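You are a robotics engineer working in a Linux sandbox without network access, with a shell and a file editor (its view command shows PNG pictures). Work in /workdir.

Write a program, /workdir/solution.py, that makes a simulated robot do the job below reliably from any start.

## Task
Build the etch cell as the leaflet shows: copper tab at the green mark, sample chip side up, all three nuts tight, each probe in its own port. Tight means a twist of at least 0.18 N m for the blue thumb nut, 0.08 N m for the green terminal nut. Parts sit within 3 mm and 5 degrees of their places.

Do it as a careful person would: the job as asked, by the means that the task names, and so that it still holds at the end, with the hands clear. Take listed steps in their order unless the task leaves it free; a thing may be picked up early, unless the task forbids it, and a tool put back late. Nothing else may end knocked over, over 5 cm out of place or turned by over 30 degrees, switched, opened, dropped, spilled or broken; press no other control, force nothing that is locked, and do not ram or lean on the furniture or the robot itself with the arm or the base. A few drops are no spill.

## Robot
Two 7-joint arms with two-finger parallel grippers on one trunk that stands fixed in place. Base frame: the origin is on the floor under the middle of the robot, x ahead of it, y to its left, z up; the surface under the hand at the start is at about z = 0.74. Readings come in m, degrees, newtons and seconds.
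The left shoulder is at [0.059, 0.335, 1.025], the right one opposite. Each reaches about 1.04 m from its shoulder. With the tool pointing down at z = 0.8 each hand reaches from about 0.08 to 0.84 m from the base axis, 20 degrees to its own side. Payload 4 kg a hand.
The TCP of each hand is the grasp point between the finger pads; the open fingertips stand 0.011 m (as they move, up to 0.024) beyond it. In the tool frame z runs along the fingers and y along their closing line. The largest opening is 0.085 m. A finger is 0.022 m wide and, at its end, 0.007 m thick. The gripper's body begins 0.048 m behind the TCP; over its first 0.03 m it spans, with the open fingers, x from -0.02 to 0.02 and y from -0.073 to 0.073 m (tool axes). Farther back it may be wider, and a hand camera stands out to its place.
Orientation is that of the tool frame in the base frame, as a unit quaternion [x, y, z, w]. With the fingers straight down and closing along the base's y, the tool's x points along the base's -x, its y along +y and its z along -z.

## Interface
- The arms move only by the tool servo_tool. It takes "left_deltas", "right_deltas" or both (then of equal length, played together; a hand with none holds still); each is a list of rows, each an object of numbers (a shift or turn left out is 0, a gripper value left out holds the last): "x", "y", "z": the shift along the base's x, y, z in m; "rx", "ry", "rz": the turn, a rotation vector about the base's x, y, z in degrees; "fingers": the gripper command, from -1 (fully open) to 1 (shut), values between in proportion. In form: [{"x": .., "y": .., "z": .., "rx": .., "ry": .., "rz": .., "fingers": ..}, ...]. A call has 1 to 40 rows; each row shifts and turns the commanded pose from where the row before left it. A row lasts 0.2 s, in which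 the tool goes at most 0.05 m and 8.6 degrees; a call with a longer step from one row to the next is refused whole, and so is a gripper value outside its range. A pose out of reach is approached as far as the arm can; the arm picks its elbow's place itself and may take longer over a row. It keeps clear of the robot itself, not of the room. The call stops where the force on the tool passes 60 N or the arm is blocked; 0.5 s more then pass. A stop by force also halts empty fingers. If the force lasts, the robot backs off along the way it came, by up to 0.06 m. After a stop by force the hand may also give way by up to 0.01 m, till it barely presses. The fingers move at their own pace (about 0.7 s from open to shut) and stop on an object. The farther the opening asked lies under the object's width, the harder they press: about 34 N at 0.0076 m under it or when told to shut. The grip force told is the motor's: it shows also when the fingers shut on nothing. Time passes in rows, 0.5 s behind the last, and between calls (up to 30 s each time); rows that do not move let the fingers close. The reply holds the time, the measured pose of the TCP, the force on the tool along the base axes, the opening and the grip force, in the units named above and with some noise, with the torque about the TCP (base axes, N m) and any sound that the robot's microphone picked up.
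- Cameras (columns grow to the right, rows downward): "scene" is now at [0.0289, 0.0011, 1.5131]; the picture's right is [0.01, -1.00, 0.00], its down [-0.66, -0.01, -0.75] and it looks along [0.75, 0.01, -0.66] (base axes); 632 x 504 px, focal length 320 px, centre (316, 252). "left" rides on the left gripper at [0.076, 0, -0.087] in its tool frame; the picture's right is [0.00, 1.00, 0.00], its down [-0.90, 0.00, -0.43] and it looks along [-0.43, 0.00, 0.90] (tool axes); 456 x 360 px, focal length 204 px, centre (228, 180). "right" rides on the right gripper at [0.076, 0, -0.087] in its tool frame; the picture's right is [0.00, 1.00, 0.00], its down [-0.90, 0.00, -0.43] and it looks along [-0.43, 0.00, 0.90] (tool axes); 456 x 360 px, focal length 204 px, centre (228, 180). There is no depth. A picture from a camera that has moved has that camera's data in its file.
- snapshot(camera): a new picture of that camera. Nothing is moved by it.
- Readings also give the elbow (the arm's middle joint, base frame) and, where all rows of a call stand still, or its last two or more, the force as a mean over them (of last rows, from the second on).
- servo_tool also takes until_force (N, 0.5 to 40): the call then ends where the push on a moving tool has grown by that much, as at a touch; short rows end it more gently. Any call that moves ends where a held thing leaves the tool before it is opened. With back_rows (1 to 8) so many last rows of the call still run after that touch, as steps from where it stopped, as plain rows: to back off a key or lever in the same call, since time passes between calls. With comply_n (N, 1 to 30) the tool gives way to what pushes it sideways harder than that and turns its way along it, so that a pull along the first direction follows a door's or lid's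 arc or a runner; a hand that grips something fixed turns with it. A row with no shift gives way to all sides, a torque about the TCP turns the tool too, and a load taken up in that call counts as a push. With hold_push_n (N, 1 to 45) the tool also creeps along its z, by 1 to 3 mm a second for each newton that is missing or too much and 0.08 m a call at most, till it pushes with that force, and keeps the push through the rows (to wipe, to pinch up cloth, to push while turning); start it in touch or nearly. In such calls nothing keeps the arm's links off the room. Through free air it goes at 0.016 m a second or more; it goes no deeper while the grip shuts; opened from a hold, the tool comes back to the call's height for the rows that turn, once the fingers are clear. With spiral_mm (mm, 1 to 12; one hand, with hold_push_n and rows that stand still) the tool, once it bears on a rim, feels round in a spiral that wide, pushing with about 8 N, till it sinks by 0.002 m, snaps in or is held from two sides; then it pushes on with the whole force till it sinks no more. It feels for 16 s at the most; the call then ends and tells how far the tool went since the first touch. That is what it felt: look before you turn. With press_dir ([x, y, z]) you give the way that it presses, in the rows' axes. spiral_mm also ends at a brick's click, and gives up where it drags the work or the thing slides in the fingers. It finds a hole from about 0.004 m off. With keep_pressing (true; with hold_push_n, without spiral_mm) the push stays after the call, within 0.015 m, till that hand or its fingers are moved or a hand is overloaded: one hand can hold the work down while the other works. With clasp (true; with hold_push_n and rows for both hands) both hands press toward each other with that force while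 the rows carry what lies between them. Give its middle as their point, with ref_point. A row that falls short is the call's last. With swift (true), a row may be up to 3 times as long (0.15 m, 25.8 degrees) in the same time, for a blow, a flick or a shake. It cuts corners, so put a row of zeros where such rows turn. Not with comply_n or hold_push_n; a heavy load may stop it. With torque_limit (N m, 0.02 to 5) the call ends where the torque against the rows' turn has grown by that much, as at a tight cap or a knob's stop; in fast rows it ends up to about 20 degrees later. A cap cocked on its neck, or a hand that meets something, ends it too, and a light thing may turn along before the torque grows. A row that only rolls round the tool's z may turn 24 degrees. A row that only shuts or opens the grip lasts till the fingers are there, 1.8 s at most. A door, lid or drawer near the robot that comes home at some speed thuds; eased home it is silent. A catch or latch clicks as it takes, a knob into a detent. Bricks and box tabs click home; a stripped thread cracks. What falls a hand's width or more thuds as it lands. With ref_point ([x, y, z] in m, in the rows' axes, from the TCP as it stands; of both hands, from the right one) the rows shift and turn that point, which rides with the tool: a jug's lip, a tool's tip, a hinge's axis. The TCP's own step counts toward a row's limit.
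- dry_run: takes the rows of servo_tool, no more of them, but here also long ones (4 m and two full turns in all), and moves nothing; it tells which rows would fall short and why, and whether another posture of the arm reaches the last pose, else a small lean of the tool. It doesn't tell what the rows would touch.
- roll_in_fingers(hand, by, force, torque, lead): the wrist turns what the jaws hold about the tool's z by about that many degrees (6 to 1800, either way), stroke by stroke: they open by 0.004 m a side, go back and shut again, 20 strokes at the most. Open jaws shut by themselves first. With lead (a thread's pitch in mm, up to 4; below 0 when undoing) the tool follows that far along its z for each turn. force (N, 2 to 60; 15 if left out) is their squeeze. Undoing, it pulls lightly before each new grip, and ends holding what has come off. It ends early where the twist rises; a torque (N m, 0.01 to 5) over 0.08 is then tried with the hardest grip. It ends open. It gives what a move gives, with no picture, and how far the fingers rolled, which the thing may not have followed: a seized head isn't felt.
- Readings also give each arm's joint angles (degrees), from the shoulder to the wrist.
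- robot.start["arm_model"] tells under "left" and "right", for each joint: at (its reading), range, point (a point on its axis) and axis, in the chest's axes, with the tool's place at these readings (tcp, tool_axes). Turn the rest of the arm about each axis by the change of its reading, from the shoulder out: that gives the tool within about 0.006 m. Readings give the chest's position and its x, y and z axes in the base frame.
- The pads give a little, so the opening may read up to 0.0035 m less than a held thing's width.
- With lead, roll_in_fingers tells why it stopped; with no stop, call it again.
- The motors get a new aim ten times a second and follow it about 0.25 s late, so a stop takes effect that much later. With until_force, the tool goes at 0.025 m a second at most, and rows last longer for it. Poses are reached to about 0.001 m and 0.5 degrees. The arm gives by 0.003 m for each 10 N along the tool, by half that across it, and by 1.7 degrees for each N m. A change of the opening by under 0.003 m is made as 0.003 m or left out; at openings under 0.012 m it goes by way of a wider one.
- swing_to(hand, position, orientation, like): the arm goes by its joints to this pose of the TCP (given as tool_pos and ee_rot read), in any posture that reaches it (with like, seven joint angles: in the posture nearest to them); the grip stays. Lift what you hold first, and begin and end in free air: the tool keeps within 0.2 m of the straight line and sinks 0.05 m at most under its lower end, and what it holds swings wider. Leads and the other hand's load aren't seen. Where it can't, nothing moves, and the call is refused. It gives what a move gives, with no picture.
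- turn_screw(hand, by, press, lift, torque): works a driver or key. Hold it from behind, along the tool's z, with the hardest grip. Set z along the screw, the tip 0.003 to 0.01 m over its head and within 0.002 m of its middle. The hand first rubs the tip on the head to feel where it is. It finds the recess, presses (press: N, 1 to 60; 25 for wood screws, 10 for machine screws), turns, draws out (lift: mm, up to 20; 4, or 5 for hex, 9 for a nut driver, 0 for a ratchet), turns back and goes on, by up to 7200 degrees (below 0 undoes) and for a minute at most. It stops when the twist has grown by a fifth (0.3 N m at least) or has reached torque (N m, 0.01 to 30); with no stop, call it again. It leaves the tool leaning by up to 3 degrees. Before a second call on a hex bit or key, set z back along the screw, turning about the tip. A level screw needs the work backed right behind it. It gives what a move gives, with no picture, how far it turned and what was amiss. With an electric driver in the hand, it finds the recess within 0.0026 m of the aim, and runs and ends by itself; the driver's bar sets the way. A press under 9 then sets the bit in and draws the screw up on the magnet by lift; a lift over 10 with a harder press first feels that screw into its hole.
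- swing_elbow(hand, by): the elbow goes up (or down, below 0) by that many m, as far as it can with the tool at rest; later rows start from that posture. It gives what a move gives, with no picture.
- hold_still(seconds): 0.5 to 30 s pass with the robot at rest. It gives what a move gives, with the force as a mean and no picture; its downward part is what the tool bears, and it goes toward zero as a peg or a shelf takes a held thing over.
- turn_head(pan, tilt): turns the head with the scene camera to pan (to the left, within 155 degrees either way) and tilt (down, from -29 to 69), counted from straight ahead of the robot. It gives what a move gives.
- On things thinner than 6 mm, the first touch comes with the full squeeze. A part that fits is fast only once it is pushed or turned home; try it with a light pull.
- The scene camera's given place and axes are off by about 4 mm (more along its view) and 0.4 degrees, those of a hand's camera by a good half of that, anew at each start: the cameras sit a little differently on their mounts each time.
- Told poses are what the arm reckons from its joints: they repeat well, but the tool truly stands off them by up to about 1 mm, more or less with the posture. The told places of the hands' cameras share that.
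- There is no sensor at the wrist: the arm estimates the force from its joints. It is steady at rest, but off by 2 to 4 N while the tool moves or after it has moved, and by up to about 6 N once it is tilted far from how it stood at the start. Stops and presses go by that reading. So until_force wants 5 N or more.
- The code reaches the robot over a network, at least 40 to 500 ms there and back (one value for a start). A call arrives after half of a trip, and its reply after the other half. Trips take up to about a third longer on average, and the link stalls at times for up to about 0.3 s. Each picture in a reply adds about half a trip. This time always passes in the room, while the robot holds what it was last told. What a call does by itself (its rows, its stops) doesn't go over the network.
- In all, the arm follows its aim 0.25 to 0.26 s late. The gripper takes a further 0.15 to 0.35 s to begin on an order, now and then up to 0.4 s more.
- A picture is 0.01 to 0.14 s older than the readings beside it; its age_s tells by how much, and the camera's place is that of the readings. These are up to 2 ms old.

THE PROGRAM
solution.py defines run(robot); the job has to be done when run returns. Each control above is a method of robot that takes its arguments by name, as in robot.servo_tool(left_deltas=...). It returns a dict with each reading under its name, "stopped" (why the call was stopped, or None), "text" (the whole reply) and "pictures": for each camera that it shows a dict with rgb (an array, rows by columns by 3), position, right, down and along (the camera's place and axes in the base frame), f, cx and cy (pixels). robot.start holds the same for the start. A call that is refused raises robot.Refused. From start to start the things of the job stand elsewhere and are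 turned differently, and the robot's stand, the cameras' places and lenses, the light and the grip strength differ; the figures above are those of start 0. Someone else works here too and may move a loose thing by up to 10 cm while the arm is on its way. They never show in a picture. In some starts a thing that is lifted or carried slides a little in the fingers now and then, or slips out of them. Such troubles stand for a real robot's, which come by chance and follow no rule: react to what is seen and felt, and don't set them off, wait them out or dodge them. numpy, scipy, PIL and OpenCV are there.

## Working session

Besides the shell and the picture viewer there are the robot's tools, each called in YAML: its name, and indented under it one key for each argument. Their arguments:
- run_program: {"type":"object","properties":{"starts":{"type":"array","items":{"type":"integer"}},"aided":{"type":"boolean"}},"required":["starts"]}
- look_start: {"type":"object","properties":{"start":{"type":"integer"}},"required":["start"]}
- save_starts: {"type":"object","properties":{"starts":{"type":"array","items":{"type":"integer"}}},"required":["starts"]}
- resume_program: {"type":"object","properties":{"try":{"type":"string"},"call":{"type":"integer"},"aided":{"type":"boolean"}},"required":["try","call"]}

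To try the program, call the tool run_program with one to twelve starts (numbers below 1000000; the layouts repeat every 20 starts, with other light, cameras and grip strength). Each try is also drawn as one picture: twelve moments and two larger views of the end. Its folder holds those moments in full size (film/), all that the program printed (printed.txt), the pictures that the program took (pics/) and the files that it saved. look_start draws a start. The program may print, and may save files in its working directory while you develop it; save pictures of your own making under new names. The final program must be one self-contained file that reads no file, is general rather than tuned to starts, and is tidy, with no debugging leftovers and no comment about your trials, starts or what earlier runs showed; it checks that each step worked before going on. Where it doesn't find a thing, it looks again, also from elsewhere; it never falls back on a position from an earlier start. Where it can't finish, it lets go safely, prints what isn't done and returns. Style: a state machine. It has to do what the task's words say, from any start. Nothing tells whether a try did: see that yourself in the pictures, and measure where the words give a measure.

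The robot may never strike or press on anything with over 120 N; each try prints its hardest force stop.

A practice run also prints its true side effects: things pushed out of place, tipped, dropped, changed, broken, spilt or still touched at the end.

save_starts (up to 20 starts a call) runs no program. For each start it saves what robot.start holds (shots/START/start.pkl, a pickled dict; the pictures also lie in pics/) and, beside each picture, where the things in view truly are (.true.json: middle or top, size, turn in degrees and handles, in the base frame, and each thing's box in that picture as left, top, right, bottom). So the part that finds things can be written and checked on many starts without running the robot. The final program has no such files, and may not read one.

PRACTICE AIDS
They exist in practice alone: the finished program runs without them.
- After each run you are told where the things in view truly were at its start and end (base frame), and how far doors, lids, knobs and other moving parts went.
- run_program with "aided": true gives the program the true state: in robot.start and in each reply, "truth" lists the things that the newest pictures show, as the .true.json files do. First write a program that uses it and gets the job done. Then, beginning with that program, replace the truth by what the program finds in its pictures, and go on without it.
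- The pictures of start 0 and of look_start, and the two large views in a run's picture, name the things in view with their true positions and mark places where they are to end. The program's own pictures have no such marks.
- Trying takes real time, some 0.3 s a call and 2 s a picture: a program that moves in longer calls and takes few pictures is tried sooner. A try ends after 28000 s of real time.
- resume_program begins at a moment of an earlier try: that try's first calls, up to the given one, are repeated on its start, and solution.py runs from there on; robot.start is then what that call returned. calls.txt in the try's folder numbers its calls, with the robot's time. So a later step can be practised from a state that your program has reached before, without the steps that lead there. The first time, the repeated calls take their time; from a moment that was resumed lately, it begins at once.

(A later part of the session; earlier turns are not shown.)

```bash
cd /workdir; cat src/c_arm.py src/d_plan.py
```

```text
# ---------------------------------------------------------------------------------------------
# Moving the arms
# ---------------------------------------------------------------------------------------------

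class Trouble(Exception):
    """A step did not work out."""


class Link:
    """The robot's controls and its newest readings."""

    def __init__(self, robot):
        self.robot = robot
        self.readings = dict(robot.start)

    def call(self, control, **arguments):
        try:
            reply = getattr(self.robot, control)(**arguments)
        except self.robot.Refused as refusal:
            raise Trouble(f"{control} was refused: {refusal}") from refusal
        self.readings.update(reply)
        return reply


WRIST_BACK = 309.5      # from the TCP to the middle of the wrist
REACH = 724.0           # from the shoulder to the wrist, with the elbow still a little bent
POSTURES = {"left": [0, 45, -45, 70, 35, 75, 50], "right": [-20, 40, -60, 90, 35, 70, 50]}


def rows_between(poses):
    return [dict(zip(("x", "y", "z", "rx", "ry", "rz"),
                     map(float, (*(end[:3, 3] - start[:3, 3]) / 1000, *turn_between(start, end)))))
            for start, end in zip(poses, poses[1:])]


def straight(start, end, step, turn):
    """Poses on the straight way from start to end, no farther apart than this step and turn."""
    count = int(max(norm((end - start)[:3, 3]) / step, norm(turn_between(start, end)) / turn)) + 1
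    return [between(start, end, share) for share in np.linspace(0, 1, count + 1)]


def fingers_row(opening):
    return {"fingers": float(np.clip(1 - 2 * opening / WIDEST, -1, 1))}


class Hand:
    def __init__(self, link, name):
        self.link, self.name = link, name
        self.side = 1 if name == "left" else -1
        shoulder = np.dot(link.readings["arm_model"][name]["point"][1], link.readings["chest axes"])
        self.shoulder = 1000 * (shoulder + link.readings["chest position"])
        self.mount = np.zeros(6)    # the error of its camera's told place
        self.height_error = 0.0     # and of its own told height
        self.calibrated = False
        self.aim = None             # where it was last sent
        self.parked = False

    def reading(self, what):
        return self.link.readings[f"{self.name}_{what}"]

    @property
    def pose(self):
        return frame(1000 * np.array(self.reading("tool_pos")) - self.height_error * UP,
                     Rotation.from_quat(self.reading("ee_rot")).as_rotvec(degrees=True))

    @property
    def opening(self):
        return 1000 * self.reading("opening")

    def holds(self, width):
        return width - 5 < self.opening < width + 3

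    def look(self):
        """Lets the arm settle and takes a picture."""
        self.link.call("hold_still", seconds=0.5)
        picture = self.link.call("snapshot", camera=self.name)["pictures"][self.name]
        return View(picture, self.pose[:3, 3], self.mount, self.opening)

    # Where the arm can go

    def arm(self, pose):
        """From the shoulder to the wrist."""
        return pose[:3, 3] - WRIST_BACK * pose[:3, 2] - self.shoulder

    def attitude(self, pose):
        """The tool's lean as a rotation vector, and its roll: 0 with the camera toward the shoulder."""
        lean = turn_onto(-UP, pose[:3, 2])
        yaw = bearing(-(frame(turn=-lean) @ pose)[:3, 0])
        return lean, (self.side * (yaw - bearing(self.arm(pose))) + 32) % 360 - 32

    def upright(self, position, roll=90.0):
        return tool_pose(position, bearing(position - self.shoulder) + self.side * roll)

    def within_reach(self, pose):
        """The pose, drawn toward the shoulder at its height as far as need be."""
        arm = self.arm(pose)
        excess = norm(arm[:2]) - np.sqrt(max((REACH + 4) ** 2 - arm[2] ** 2, 0))
        return shifted(pose, -max(excess, 0) * heading(bearing(arm)))

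    def facing(self, point, distance, roll):
        """The tool pointing down at the point from this far, and leaning outward if the arm is short of it."""
        pose = self.upright(point + distance * UP, roll) @ frame((10, 0, 0))
        lean = np.degrees(min(apart(pose, self.within_reach(pose)) / (distance + WRIST_BACK), 0.3))
        return self.within_reach(turned(pose, lean * np.cross(heading(bearing(point - self.shoulder)), UP), point))

    def path(self, start, goal, step):
        """Poses from start to goal, eased at both ends, that don't turn the last joint through its stop."""
        def place(pose):
            lean, roll = self.attitude(pose)
            return np.array([*pose[:3, 3], *lean, bearing(self.arm(pose)) + self.side * roll])

        first, change = place(start), place(goal) - place(start)
        count = int(1.5 * max(norm(change[:3]) / step, (norm(change[3:6]) + abs(change[6])) / 8)) + 2
        shares = np.linspace(0, 1, count + 1)[1:]
        places = first + np.outer(shares ** 2 * (3 - 2 * shares), change)
        return [self.within_reach(frame(p[:3], p[3:6]) @ tool_pose((0, 0, 0), p[6])) for p in places]

    def can_follow(self, poses):
        """Asks the robot whether the arm gets through these poses, one after the other."""
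        route = [self.pose]
        for pose in poses:
            route += self.path(route[-1], pose, 1000)[::-6][::-1]
        reply = self.link.call("dry_run", **{f"{self.name}_deltas": rows_between(route)[:40]})
        return f"{self.name} hand would fall short" not in reply

    # Moves

    def origin(self):
        """Where the next move counts from. The arm settles with some scatter, so a small error is only partly made up for."""
        pose = self.pose
        if self.aim is None or norm((self.aim - pose)[:3, 3]) > 2.5:
            return pose
        return between(pose, self.aim, 0.6)

    def follow(self, route, **options):
        """Goes through these poses, a row for each; returns why it was stopped, if it was."""
        rows, self.aim, self.parked = rows_between(route), None, False
        for first in range(0, len(rows), 40):
            stopped = self.link.call("servo_tool", **{f"{self.name}_deltas": rows[first:first + 40]}, **options)["stopped"]
            if stopped:
                return stopped
        self.aim = route[-1]
        return None

    def move(self, *goals, step=45.0):
        """Goes through free air by way of these poses."""
        route = [self.origin()]
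        for goal in goals:
            route += self.path(route[-1], goal, step)
        stopped = self.follow(route)
        if stopped or norm(self.pose[:3, 3] - route[-1][:3, 3]) > 5:
            raise Trouble(f"the {self.name} hand did not get where it was sent: {stopped or 'it fell short'}")

    def travel(self, goal, height, step=45.0):
        """Goes up till the TCP is at least this high, across, and down to the goal."""
        start = self.pose
        corners = [at_height(pose, height) for pose in (start, goal) if pose[2, 3] < height - 3]
        self.move(*corners, goal, step=step)

    def feel(self, goal, step, force=7.0):
        """Goes straight to the goal in short steps; returns whether it got there without a touch."""
        return not self.follow(straight(self.origin(), goal, step, 2), until_force=force)

    def set_fingers(self, opening):
        self.link.call("servo_tool", **{f"{self.name}_deltas": [fingers_row(opening)]})

    def stroke(self, start, by, width, thread):
        """Takes a nut anew at start and turns it by a part of a turn; returns whether it ran freely."""
        rows = [fingers_row(width + 6), *rows_between(straight(self.origin(), start, 5, 8)), fingers_row(width - 1.5)]
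        self.aim = None if self.link.call("servo_tool", **{f"{self.name}_deltas": rows})["stopped"] else start
        end = raised(turned(start, -by * UP, start[:3, 3]), -thread.pitch * by / 360)
        return self.aim is not None and not self.follow(straight(start, end, 5, 8), torque_limit=thread.twist)

    def screw(self, by, thread):
        """Turns a nut down by so many degrees at most; returns how far it went, and whether it became tight."""
        self.aim = None
        reply = self.link.call("roll_in_fingers", hand=self.name, by=by, lead=thread.pitch, torque=thread.twist)
        stopped = reply["stopped"] or ""
        slipping = re.search(r"slip, at about ([\d.]+) N m", stopped)
        tight = "torque asked for" in stopped or bool(slipping) and float(slipping[1]) > 1.1 * thread.tight
        if stopped and not tight:
            raise Trouble(f"the screwing was stopped: {stopped}")
        return reply["fingers rolled"], tight

    def spiral(self):
        """Feels round for the hole that the held part has just missed, and lets the part down into it."""
        self.aim = None
        self.link.call("servo_tool", **{f"{self.name}_deltas": [{}] * 3}, hold_push_n=5, spiral_mm=4, press_dir=[0, 0, -1])

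    def park(self):
        """Goes out of the other hand's way; if it can, by the joints and into the arm's usual posture."""
        if self.parked:
            return
        pose = tool_pose((420, self.side * 520, 980), self.side * 90)
        try:
            self.link.call("swing_to", hand=self.name, position=(pose[:3, 3] / 1000).tolist(),
                           orientation=Rotation.from_matrix(pose[:3, :3]).as_quat().tolist(), like=POSTURES[self.name])
            self.aim = None
        except Trouble:
            self.move(pose)
        self.parked = True


# ---------------------------------------------------------------------------------------------
# Choosing a grasp
# ---------------------------------------------------------------------------------------------

FINGER_GAP = 5.0        # on each side of a part, with the fingers open round it
CRAMPED_GAP = 3.0       # where there is no room for more
LIFT = 55.0


def room_among(things, points, padding):
    """The smallest gap between the points and the things, each taken as a column that stands on the table."""
    if np.any(points[:, 2] - padding < TABLE_Z + 0.5):
        return 0.0
    room = 20.0
    for thing in things:
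        hull = carry(thing.pose, thing.kind.hull())
        near = np.all((points > (*hull.min(axis=0)[:2] - 30, 0)) & (points < hull.max(axis=0) + 30), axis=1)
        if not near.any():
            continue
        if isinstance(thing.kind, Round):
            middle = hull.mean(axis=0)
            gaps = norm((points[near] - middle)[:, :2], axis=1) - norm((hull - middle)[:, :2], axis=1).max()
            columns = [(gaps, points[near, 2] - hull[:, 2].max())]
        else:
            x, y, z = carry(inv(thing.pose), points[near]).T
            columns = [(np.hypot((abs(x - box.x) - box.length / 2).clip(0), (abs(y - box.y) - box.width / 2).clip(0)),
                        z - box.top) for box in thing.kind.boxes]
        for gaps, heights in columns:
            room = np.min((gaps - padding[near])[heights - padding[near] < 0.5], initial=room)
    return room


def hand_room(things, tool, width, gap=FINGER_GAP):
    """The room that the hand has there, with the fingers shut on this width or open round it."""
    return min(room_among(things, carry(tool, points), padding) for points, padding in map(hand_points, (width, width + 2 * gap)))


@dataclass
class Plan:
    hand: Hand
    grip: np.ndarray    # the tool's pose in the part's frame
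    start: np.ndarray   # the part's pose as it is taken
    goal: np.ndarray    # and as it is let go
    gap: float          # between each open finger and the part


@dataclass(eq=False)
class Target:
    """Where a part may be put."""
    poses: list
    entry: float = 0.0
    lowest_tips: float = TIP_GAP    # over the part's lowest point
    along_axis: bool = False        # whether the tool has to be in line with the part


def stances(hand, poses, grip, lift):
    """Those of the part's poses at which the arm can hold it by this grip, each with a cost, the best first."""
    result = []
    for pose in poses:
        tool = pose @ grip
        if tool[2, 2] > -0.33:
            continue
        lean, roll = hand.attitude(tool)
        reach = norm(hand.arm(raised(tool, lift)))
        outward = -tool[:3, 2] @ heading(bearing(hand.arm(tool)))
        if 300 < reach < REACH and 20 < roll < 270 and outward < 0.5:
            leaning = norm(lean) / 10 + (max(norm(lean) - 45, 0) / 12) ** 2 + 4 * max(outward, 0)
            result.append((leaning + (abs(roll - 110) / 70) ** 2 + max(reach - 695, 0) / 10, pose))
    return sorted(result, key=lambda stance: stance[0])


def grip_band(kind):
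    """The middle and the half height of the band of the part's side that the fingers may take."""
    low, high = (kind.low, kind.high) if isinstance(kind, Round) else (kind.boxes[0].bottom, kind.boxes[0].top)
    half = min(high - low, 20) / 2
    return high - half, half


def grips(kind, target):
    """Grips that have the edge of the fingertips at the middle of the band, each with a cost."""
    middle, _ = grip_band(kind)
    if isinstance(kind, Round):
        sites, pitches = [(0, 0)], (0,) if target.along_axis else range(-180, 180, 5)
    else:
        sites = product((-27, 27) if kind is COPPER else (-24, -12, 0, 12, 24), (0, 180))
        pitches = np.arange(-25, 25.1, 2.5)
    for (x, yaw), pitch in product(sites, pitches):
        yield abs(x) / 10, tool_pose((x, 0, middle), yaw, pitch) @ frame((0, 0, -fingertip(kind.width)))


def deepest(kind, pose, grip, lowest_tips):
    """How much deeper the grip can be before the fingertips come too near to what the part rests on."""
    tool = pose @ grip
    tips = carry(tool, [(x, 0, fingertip(kind.width)) for x in (-PAD_HALF, PAD_HALF)])
    return (tips[:, 2].min() - underside(kind, pose) - lowest_tips) / -tool[2, 2]


def overlap(kind, grip):
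    """Over what height the pads bear on the part's side."""
    middle, half = grip_band(kind)
    tips = carry(grip, (0, 0, fingertip(kind.width)))
    xs = (0,) if isinstance(kind, Round) else tips[0] + np.linspace(-9, 9, 7)
    x, _, z = carry(inv(grip), [(x, 0, middle + z) for x in xs for z in np.linspace(-half, half, 81)]).T
    return 2 * half * np.mean((abs(x) < PAD_HALF - 1.5) & (z < fingertip(kind.width)))


def roomiest(options, grip, kind, things, gap=FINGER_GAP):
    """The cheapest of the stances in which the hand has room, with its cost."""
    best = (np.inf, None)
    for cost, pose in options:
        if cost >= best[0]:
            break
        room = hand_room(things, pose @ grip, kind.width, gap)
        if isinstance(kind, Slab):
            points, padding = hand_points(kind.width + 2 * gap)
            room = min(room, 2 * room_among([Thing(kind, pose)], carry(pose @ grip, points), padding))
        if room > 0.5:
            best = min(best, (cost + 0.6 * max(8 - room, 0) + 8 * max(1.8 - room, 0), pose), key=lambda stance: stance[0])
    return best


def plan_moves(thing, target, hands, obstacles, gap=FINGER_GAP):
    """Ways for one hand to take the thing to the target, the best first."""
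    kind = thing.kind
    starts = [thing.pose] if isinstance(kind, Slab) else spun(thing.pose)
    shifts = (0,) if isinstance(kind, Slab) or target.along_axis else (0, -3, 3, -5, 5, -7, 7)
    options = []
    for hand, (grip_cost, shallow) in product(hands, list(grips(kind, target))):
        picks = stances(hand, starts, shallow, LIFT)
        places = picks and stances(hand, target.poses, shallow, target.entry + 15)
        for shift in shifts if places else ():
            grip = shallow @ frame((shift, 0, 0))
            depth = min(grip_band(kind)[1], deepest(kind, picks[0][1], grip, TIP_GAP),
                        deepest(kind, places[0][1], grip, target.lowest_tips))
            for less in (0, 2, 4):
                deep = grip @ frame((0, 0, depth - less))
                bearing_height = overlap(kind, deep)
                if bearing_height > 1.9:
                    cost = grip_cost + abs(shift) / 3 + less / 2 + 20 / bearing_height
                    options.append((cost + picks[0][0] + places[0][0], cost, hand, deep, picks, places))
    found = []
    for bound, cost, hand, grip, picks, places in sorted(options, key=lambda option: option[0]):
        while found and found[0][0] <= bound:
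            yield found.pop(0)[1]
        pick_cost, start = roomiest(picks, grip, kind, obstacles, gap)
        place_cost, goal = roomiest(places if start is not None else (), grip, kind, obstacles)
        if goal is not None:
            found.append((cost + pick_cost + place_cost, Plan(hand, grip, start, goal, gap)))
            found.sort(key=lambda entry: entry[0])
    yield from (plan for _, plan in found)


def spun(pose):
    """The poses in which a round part looks the same."""
    return [pose @ level((0, 0, 0), yaw) for yaw in range(0, 360, 15)]


def free_spot(base, obstacles, radius):
    """A place on the bare table in front of the base, for both hands."""
    def merit(spot):
        ring = np.vstack([circle(r, TABLE_Z + 1) for r in np.arange(0, radius + 1, 15)]) + (*spot, 0)
        return 20 * room_among(obstacles, ring, np.zeros(len(ring))) - norm(spot - base[:2, 3]) - abs(spot[1]) / 2

    return max((np.array(spot, float) for spot in product(range(370, 500, 20), range(-180, 181, 30))), key=merit)
```

```bash
cd /workdir; cat src/e_world.py
```

```text
# ---------------------------------------------------------------------------------------------
# What is where
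# ---------------------------------------------------------------------------------------------

# The quality from which a fit is believed. Standing probes show only their heads, and the black one little contrast.
GOOD_SLAB, GOOD_ROUND, GOOD_PROBE, GOOD_BLACK_PROBE = 0.72, 0.8, 0.65, 0.35


def believed(kind, fit, expected=False):
    """Whether the fit is good enough; less will do where the part was expected."""
    good = GOOD_ROUND if isinstance(kind, Round) else GOOD_SLAB
    if kind in PROBES and tilt_of(fit.pose) < 45:
        good = GOOD_BLACK_PROBE if kind is BLACK_PROBE else GOOD_PROBE
    return fit.quality > good * (0.75 if expected else 1) and underside(kind, fit.pose) > TABLE_Z - 6


def inside(point, thing):
    """Whether the point lies well within the thing's outline, and well under its top."""
    x, y, z = carry(inv(thing.pose), point)
    return any(min(box.length / 2 - abs(x - box.x), box.width / 2 - abs(y - box.y), box.top - z) > 7 for box in thing.kind.boxes)


class World:
    def __init__(self):
        self.base, self.plate_tray, self.cell_tray = Thing(BASE), Thing(PLATE_TRAY), Thing(CELL_TRAY)
        self.parts = [Thing(step.kind) for step in STEPS]
        self.refuted = []       # parts that seemed to be somewhere, but were not found there from close by

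    def things(self, but=None):
        """All things whose places are known."""
        things = [self.base, self.plate_tray, self.cell_tray, Thing(LEAFLET, self.cell_tray.pose), *self.parts]
        return [thing for thing in things if thing.pose is not None and thing is not but]

    def screens(self, but=None):
        """The things that can hide others."""
        return [thing for thing in self.things(but) if thing.kind is not LEAFLET]

    def top(self, but=None):
        return max((carry(thing.pose, thing.kind.hull())[:, 2].max() for thing in self.screens(but)), default=TABLE_Z)

    def host(self, step):
        return next(thing for thing in (self.base, *self.parts) if thing.kind is step.host)

    def seat(self, step, like=None):
        """Where the step's part belongs; of the ways round that it may lie, the one nearest to a given pose."""
        seat = self.host(step).pose @ frame(step.seat)
        if like is None:
            return seat
        if isinstance(step.kind, Round):
            return level(seat[:3, 3], yaw_of(like))
        return max((seat @ level((0, 0, 0), turn) for turn in step.kind.turns), key=lambda pose: pose[:3, 0] @ like[:3, 0])

    def move_base(self, pose):
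        for thing in self.parts:
            if thing.seated:
                thing.pose = pose @ inv(self.base.pose) @ thing.pose
        self.base.pose = pose

    # Searching pictures

    def find_base(self, views):
        """Finds the base anywhere, and tells its ends apart by the green mark."""
        fits = [fit_edges(BASE, pose, views, (10, 10, 3, 0, 0, 5)) for pose in slab_candidates(BASE, views, TABLE_Z)]
        mark = np.array(list(product(np.linspace(-15, 15, 7), (-72, -70), (20,))))
        for fit in sorted(fits, key=lambda f: -f.quality):
            for pose in (fit.pose, fit.pose @ level((0, 0, 0), 180)):
                green = np.concatenate([GREEN.match(view.colours(carry(pose, mark))) for view in views])
                if fit.quality > 0.55 and green.sum() > max(5, 0.3 * len(green)):
                    self.move_base(pose)
                    return True
        return False

    def find_trays(self, views):
        """Finds the trays on either side of the base; their fittings stand at the far end."""
        for pose in reversed(slab_candidates(CELL_TRAY, views, TABLE_Z)):
            tray = self.plate_tray if pose[1, 3] > self.base.pose[1, 3] else self.cell_tray
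            fit = fit_edges(tray.kind, pose if pose[0, 1] > 0 else pose @ level((0, 0, 0), 180), views, (10, 10, 0, 0, 0, 5))
            if fit.quality > 0.5:
                tray.pose = fit.pose

    def find_all(self, views):
        """Finds the trays and the loose parts. A probe that wasn't seen is first sought in a free slot of the rack."""
        self.find_trays(views)
        loose = [thing for thing in self.parts if not thing.seated]
        for thing in loose:
            thing.pose = None
        for thing in sorted(loose, key=lambda thing: (isinstance(thing.kind, Round), thing.kind is not BODY)):
            (self.find_in_rack if thing.kind in PROBES else self.find)(thing, views)
        for thing in loose:
            if thing.kind in PROBES and thing.pose is None:
                thing.pose = next((slot for slot in self.slots() if not self.taken(thing.kind, slot)), None)

    def slots(self):
        if self.cell_tray.pose is None:
            return []
        return [self.cell_tray.pose @ frame((x, RACK.y, RACK.top - 44)) for x in RACK_X]

    def find(self, thing, views):
        """Looks for a loose part anywhere in the pictures; returns whether it was found."""
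        kind, thing.pose = thing.kind, None
        if isinstance(kind, Slab):
            tiers = ([self.fit(thing, guess, views) for guess in slab_candidates(kind, views, TABLE_Z + z)] for z in (12, 32, 52))
            return any(self.accept(thing, sorted(fits, key=lambda fit: -fit.quality)) for fits in tiers)
        if kind in PROBES and self.find_in_rack(thing, views):
            return True
        guesses = (centred_at(kind, point) for z in (755, 790) for point in round_candidates(kind, views, z))
        guesses = sorted((guess for guess in guesses if not self.taken(kind, guess)), key=lambda guess: self.doubts(kind, guess))
        return self.accept(thing, (self.fit(thing, guess, views) for guess in guesses))

    def doubts(self, kind, pose):
        """How often such a part was sought there in vain."""
        return sum(other.kind is kind and apart(other.pose, pose) < 30 for other in self.refuted)

    def find_in_rack(self, thing, views):
        fits = [self.fit_in_slot(thing, slot, views) for slot in self.slots()]
        return self.accept(thing, sorted(fits, key=lambda fit: -fit.quality))

    def accept(self, thing, fits):
        """Gives the thing the pose of the first fit that can be believed; returns whether there was one."""
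        thing.pose = next((fit.pose for fit in fits if believed(thing.kind, fit) and in_workspace(fit.pose[:3, 3])
                           and not self.taken(thing.kind, fit.pose)), None)
        return thing.pose is not None

    def taken(self, kind, pose):
        """Whether a part at this pose would be inside something, or where another part of its sort is."""
        point = middle_of(kind, pose)
        return any(inside(point, thing) for thing in self.things() if isinstance(thing.kind, Slab)) or any(
            isinstance(other.kind, type(kind)) and norm(middle_of(other.kind, other.pose) - point) < 11
            for other in self.parts if other.pose is not None)

    def fit(self, thing, guess, views):
        """Fits a loose part that is within a centimetre of the guess."""
        kind, others = thing.kind, self.screens(but=thing)
        if isinstance(kind, Slab):
            others = [other for other in others if other.kind is BODY]
            flat = fit_edges(kind, level(guess[:3, 3], yaw_of(guess)), views, (10, 10, 8, 0, 0, 5), others=others)
            fit = best_of(fit_edges(kind, pose, views, (10, 10, 8, 4, 4, 5), others=others) for pose in (guess, flat.pose))
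            fit = fit if fit.quality > flat.quality + 0.02 or tilt_of(fit.pose) < 5 else flat
            return Fit(self.rested(kind, fit.pose), fit.quality)
        point = middle_of(kind, guess)
        for slot in self.slots() if kind in PROBES else ():
            if norm((slot[:3, 3] - point)[:2]) < 40 and believed(kind, fit := self.fit_in_slot(thing, slot, views)):
                return fit
        views = nearest_views(views, point, others)
        fit = fit_any_way_up(kind, point, views, others) if views else Fit(guess, 0.0)
        return Fit(self.rested(kind, fit.pose), fit.quality)

    def fit_in_slot(self, thing, slot, views):
        kind, others = thing.kind, [other for other in self.screens() if other.kind not in PROBES]
        views = nearest_views(views, middle_of(kind, slot), others)
        return confirmed(kind, fit_round(kind, slot, views, (3, 3, 0, 0, 0, 0), others), views)

    @staticmethod
    def rested(kind, pose):
        """The pose, set level on the table, a tray's floor or its rails if it is all but there."""
        axis = pose[:3, 2]
        for way, slack in ((UP, 1.5), (-UP, 8), (heading(bearing(axis)), 12)):
            turn = turn_onto(axis, way)
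            if norm(turn) < slack:
                pose = turned(pose, turn, middle_of(kind, pose))
                gap = min((TABLE_Z + floor - underside(kind, pose) for floor in (0, TRAY_FLOOR, RAIL_TOP)), key=abs)
                return raised(pose, gap) if abs(gap) < 3 else pose
        return pose

    # Following the cell

    def sight_cell(self, view, carried=(), doubt=3.0):
        """Measures the base anew, with what is on it; returns whether it was seen. doubt tells how far it may be off."""
        guess, others = at_height(self.base.pose, TABLE_Z), [*self.screens(but=self.base), *carried]
        fit = best_of(fit_edges(BASE, guess, [view], (doubt, doubt, 0.3, 0, 0, doubt / 3), spans, others)
                      for spans in (NARROW, WIDE)[:1 + (doubt > 1)])
        if believed(BASE, fit):
            self.move_base(fit.pose)
        return believed(BASE, fit)

    def sight_host(self, step, view, carried):
        """Measures where the part that guides this step lies within its play."""
        host = self.host(step)
        if host is not self.base:
            fit = fit_edges(host.kind, host.pose, [view], (0.4, 0.4, 0, 0, 0, 0.3), NARROW,
                            [*self.screens(but=host), *carried])
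            if believed(host.kind, fit):
                host.pose = fit.pose

    def fit_in_seat(self, step, thing, views, height=0.0):
        """The part's fit if it is seen this high over the step's seat; else None."""
        kind, place, others = thing.kind, raised(self.seat(step), height), self.screens(but=thing)
        if isinstance(kind, Slab):
            fit = fit_edges(kind, place, views, (1, 1, 3, 1, 2, 1), others=[t for t in others if t.kind in PROBES])
        else:
            fit = fit_edges(FILLED_WINDOW if kind is CHIP else kind, place, views, (1, 1, 3, 3, 3, 0), (4, *NARROW), others)
        there = believed(kind, fit, expected=True) and norm((fit.pose - place)[:3, 3]) < 3 and tilt_of(fit.pose) < 5
        return fit if there else None

    def sight_on_stud(self, step, thing, views):
        """Whether a nut is seen on its stud, screwed down or not."""
        fits = [fit for share in (0, 0.5, 1) if (fit := self.fit_in_seat(step, thing, views, share * step.thread.length))]
        if fits:
            thing.pose = best_of(fits).pose
        return bool(fits)

    def sight_seated(self, step, thing, views):
        """Whether the part is seen in the step's seat. If so, it takes on the seat's axes, whichever way round it lies."""
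        fit, seat = self.fit_in_seat(step, thing, views), self.seat(step)
        if fit is None or step.kind is CHIP and tilt_of(chip_right_way_round(seat, views)) > 90:
            return False
        thing.pose, thing.seated = at_height(level(fit.pose[:3, 3], yaw_of(fit.pose)), seat[2, 3]), True
        return True
```

```bash
cd /workdir; sed -n 1,260p src/f_job.py
```

```text
# ---------------------------------------------------------------------------------------------
# The job
# ---------------------------------------------------------------------------------------------

class State(Enum):
    SURVEY = auto()
    NEXT_STEP = auto()
    LOCATE = auto()
    SEARCH = auto()
    CHOOSE = auto()
    PICK = auto()
    SET_DOWN = auto()
    ALIGN = auto()
    INSERT = auto()
    TIGHTEN = auto()
    CHECK = auto()
    INSPECT = auto()
    RECOVER = auto()
    FINISH = auto()
    DONE = auto()


SURVEY_PLACES = ((540, 40), (640, 190), (540, 330), (640, 450))     # for the left hand; mirrored for the right
SURVEY_ROLLS = (90, 170, 240, 40)       # each new sweep looks from another side
MOST_TROUBLES = 10                      # in one step


class Job:
    def __init__(self, robot):
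        self.link = Link(robot)
        self.hands = [Hand(self.link, name) for name in ("left", "right")]
        self.hand = self.hands[0]
        self.world = World()
        self.state = State.SURVEY
        self.done = {}          # the part that each finished step has put in place
        self.step = STEPS[0]
        self.thing = None       # the part of the current step
        self.views = []         # the current hand's newest pictures of it
        self.plan = None
        self.to_seat = False    # whether the plan takes the part to its seat, not just to a better place
        self.held = None        # the part's pose in the tool's frame
        self.outdated = True    # whether the whole table has to be looked at anew
        self.troubles, self.detours = Counter(), Counter()      # for each step
        self.misses = self.sweeps = 0

    def run(self):
        while self.state is not State.DONE:
            self.state = self.advance()

    def advance(self):
        try:
            return getattr(self, self.state.name.lower())()
        except Trouble as trouble:
            self.troubles[self.step] += 1
            print(f"{self.step.kind.name}: {trouble}")
            return State.RECOVER if self.troubles[self.step] < MOST_TROUBLES else State.FINISH

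    # Helpers for moving and looking

    def use(self, hand):
        """Makes this the working hand, with the other one out of its way."""
        if hand is not self.hand:
            self.rise()
            self.views = []
        self.hand = hand
        for other in self.hands:
            if other is not hand:
                other.park()

    def clear_height(self):
        """The height of the TCP at which the hand, with what it holds, passes over everything."""
        if self.held is None:
            return self.world.top() + 45
        return self.world.top(but=self.thing) + 15 + max(30, carry(self.held, self.thing.kind.hull())[:, 2].max())

    def rise(self):
        if self.hand.pose[2, 3] < self.clear_height() - 3:
            self.hand.move(at_height(self.hand.pose, self.clear_height()))

    def look_from(self, pose):
        self.hand.travel(pose, self.clear_height(), step=45.0 if self.held is None else 28.0)
        return self.hand.look()

    def look_at(self, point, distance):
        """Two pictures of the point, from the sides where least stands in the way. Each new try varies them."""
        distance, others = max(distance, self.clear_height() - point[2]), self.world.screens(but=self.thing)
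        change = 20 * ((self.troubles[self.step] + self.detours[self.step] + 1) % 3 - 1)
        poses = [self.hand.facing(point, distance, roll + change) for roll in (165, 85, 235, 45)]
        poses.sort(key=lambda pose: hidden_share((pose @ CAMERA_IN_TOOL)[:3, 3], point, others) // 0.2)
        self.rise()
        self.hand.set_fingers(WIDEST)
        self.views = [self.look_from(pose) for pose in poses[:2]]

    def sweep(self, hand):
        """Pictures of the hand's half of the table."""
        self.use(hand)
        hand.set_fingers(WIDEST)
        roll = SURVEY_ROLLS[self.sweeps % len(SURVEY_ROLLS)]
        return [self.look_from(hand.upright(np.array((x, hand.side * y, 950.0)), roll)) for x, y in SURVEY_PLACES]

    def calibrate_hand(self):
        hand, base = self.hand, self.world.base.pose
        fit = calibrate([self.look_from(hand.upright(base[:3, 3] + 160 * UP, roll)) for roll in (30, 100, 170, 240)], base)
        if fit.quality < 0.7:
            hand.mount[:] = 0
            raise Trouble(f"the {hand.name} camera could not be calibrated")
        hand.height_error, hand.calibrated = fit.pose[2, 3] - TABLE_Z, True
        self.world.move_base(at_height(fit.pose, TABLE_Z))

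    def sight_cell(self, view):
        if not self.world.sight_cell(view, self.carried(view)):
            self.outdated = True
            raise Trouble("the base is not where it was")

    # Helpers for the held part

    def carried(self, view):
        """What the hand held in this view."""
        return [] if self.held is None else [Thing(self.thing.kind, view.tool @ self.held)]

    def sight_before_pick(self, view):
        """Makes sure that the part is still there, if this view can tell."""
        thing, kind, others = self.thing, self.thing.kind, self.world.screens(but=self.thing)
        if isinstance(kind, Slab):
            fit = fit_edges(kind, thing.pose, [view], (3, 3, 0, 0, 0, 2))
        elif hidden_share(view.eye, middle_of(kind, thing.pose), others) > 0.2:
            return
        elif tilt_of(thing.pose) < 50:
            fit = fit_round(kind, thing.pose, [view], (3, 3, 0, 0, 0, 0), others)
        else:
            fit = fit_patch(kind, thing.pose, [view], (2, 2, 2, 0, 0, 0))
        if not believed(kind, fit, expected=True) or apart(fit.pose, thing.pose) > 4:
            raise Trouble("it is no longer where it was seen")
        thing.pose = self.plan.start = at_height(between(fit.pose, thing.pose, 0.5), thing.pose[2, 3])

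    def check_hold(self):
        if not self.hand.holds(self.thing.kind.width):
            raise Trouble("it is no longer in the fingers")

    def sight_held(self, view, doubt=0.6):
        """The held part's pose by a picture. doubt tells how far along the pads it may sit from where it is taken to."""
        self.check_hold()
        kind, before = self.thing.kind, view.tool @ self.held
        plumb = np.degrees(np.arctan2(-view.tool[2, 0], -view.tool[2, 2]))      # a part slides downward between the pads
        pads = view.tool @ frame((fingertip(kind.width) - grip_band(kind)[1]) * UP, (0, plumb, 0))
        slab = isinstance(kind, Slab)
        fit = fit_edges(kind, before, [view], (4, 0.4, 3, 0.5, 4, 0.4) if slab else (doubt, 0.2, 0, 0, 0, 0), axes=pads)
        moved = not slab and norm((fit.pose - before)[:3, 3]) > doubt + 0.8
        if moved or not believed(kind, fit):
            # One picture hardly tells a round part's depth, so that is only left free once it seems to have slid.
            sigma = (4, 0.4, 4, 0.5, 6, 0.4) if slab else (doubt, 0.2, 4, 0, 4, 0)
            slid = best_of(fit_edges(kind, shifted(before, z * pads[:3, 2]), [view], sigma, axes=pads) for z in (0, 4, -4, 8))
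            fit = slid if slid.quality >= fit.quality + (0 if moved else 0.1) else fit
        if believed(kind, fit, expected=True):
            return fit.pose
        if kind in PROBES:      # it shows little of itself, and its port can be felt for
            return before
        raise Trouble("it does not sit in the fingers as it should")

    def measure_held(self, view, doubt=0.6):
        self.held = inv(view.tool) @ self.sight_held(view, doubt)

    def caught(self):
        """Whether the held part has caught on something, and been pushed up in the fingers."""
        view, hull = self.hand.look(), self.thing.kind.hull()
        return (carry(self.sight_held(view), hull) - carry(view.tool @ self.held, hull))[:, 2].max() > 2.2

    def release(self):
        if self.held is not None:
            self.thing.pose, self.held = self.hand.pose @ self.held, None
        self.hand.set_fingers(self.thing.kind.width + 2 * FINGER_GAP)
        self.hand.feel(raised(self.hand.pose, 12), 4)

    def over_seat(self, height):
        """The tool's pose that has the held part at this height over its seat."""
        goal = self.world.seat(self.step, like=self.plan.goal)
        if self.step.thread:
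            tool = goal @ self.plan.grip
            return shifted(tool, goal[:3, 3] + height * UP - (tool @ self.held)[:3, 3])
        return raised(goal, height) @ inv(self.held)

    def height_over_seat(self):
        return (self.hand.pose @ self.held - self.world.seat(self.step))[2, 3]

    def missed(self, again=True):
        """Backs off the guide, to try again or to put the part back and take it anew."""
        self.misses += 1
        self.hand.feel(at_height(self.hand.pose, self.over_seat(self.step.entry + 10)[2, 3]), 3, force=25)
        if self.misses > 3 or not again:
            raise Trouble("it does not go in")
        return State.ALIGN

    def seated(self, step, thing, views):
        """Whether the pictures show the part in this step's seat; if so, the step is done."""
        if not self.world.sight_seated(step, thing, views):
            return False
        self.done[step] = thing
        return True

    # Helpers for planning

    def seat_target(self):
        step = self.step
        seat = raised(self.world.seat(step, like=self.thing.pose), step.drop)
        return Target(spun(seat) if isinstance(step.kind, Round) else [seat], step.entry - step.drop, step.lowest_tips,
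                      along_axis=step.thread is not None)

    def spot_targets(self):
        """Ways to set the part down in front of the base, the most useful first."""
        kind = self.thing.kind
        spot = free_spot(self.world.base.pose, self.world.things(but=self.thing), 110 if isinstance(kind, Slab) else 60)
        upright = level((*spot, TABLE_Z), yaw_of(self.world.base.pose))
        if isinstance(kind, Slab):      # a slanting grip, whose fingertips stand out under the slab, has to let go early
            return [Target([upright @ level(gap * UP, turn + side * off) for turn in kind.turns for side in (-1, 1)],
                           lowest_tips=TIP_GAP - gap) for gap in (0, 4) for off in (0, 45, 90)]
        lying = centred_at(kind, np.array((*spot, TABLE_Z + kind.width / 2)), 90)
        return [Target(spun(upright))] * (kind not in PROBES) + [Target([
            turned(lying, way * UP, middle_of(kind, lying)) @ level((0, 0, 0), over)
            for way in (60, 90, 120, 240, 270, 300) for over in (0, 180)])]

    def plan_move(self):
        """The best way to the part's seat or, failing that, to a better place to take it from."""
        thing, world = self.thing, self.world
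        direct = [self.seat_target()] if tilt_of(thing.pose) < 8 or thing.kind in (*PROBES, COPPER) else []
        hands = sorted(self.hands, key=lambda hand: hand is not self.hand)
        for gap, target, hand in product((FINGER_GAP, CRAMPED_GAP), direct + self.spot_targets(), hands):
            for plan in islice(plan_moves(thing, target, [hand], world.things(but=thing), gap), 12):
                take, leave = plan.start @ plan.grip, plan.goal @ plan.grip
                if hand.can_follow([take, raised(take, LIFT), raised(leave, target.entry + 15), leave]):
                    return plan, target in direct
        raise Trouble("no way was found to take it")

    def count_detour(self):
        self.detours[self.step] += 1
        if self.detours[self.step] % 6 == 0:
            raise Trouble("it does not get any nearer to its seat")

    # States

    def survey(self):
        """Finds the things of the job, and calibrates both cameras on the base."""
        world, views = self.world, []
        if self.thing is None:
            for hand in self.hands:
                hand.park()
        for hand in self.hands:
            views += self.sweep(hand)
            found = world.find_base(views)
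            if found and not hand.calibrated:
                self.calibrate_hand()
        self.sweeps += 1
        if not found:
            raise Trouble("the base was not seen")
        for hand in self.hands:
            if not hand.calibrated:
                self.use(hand)
                self.calibrate_hand()
        world.find_all(views)
```

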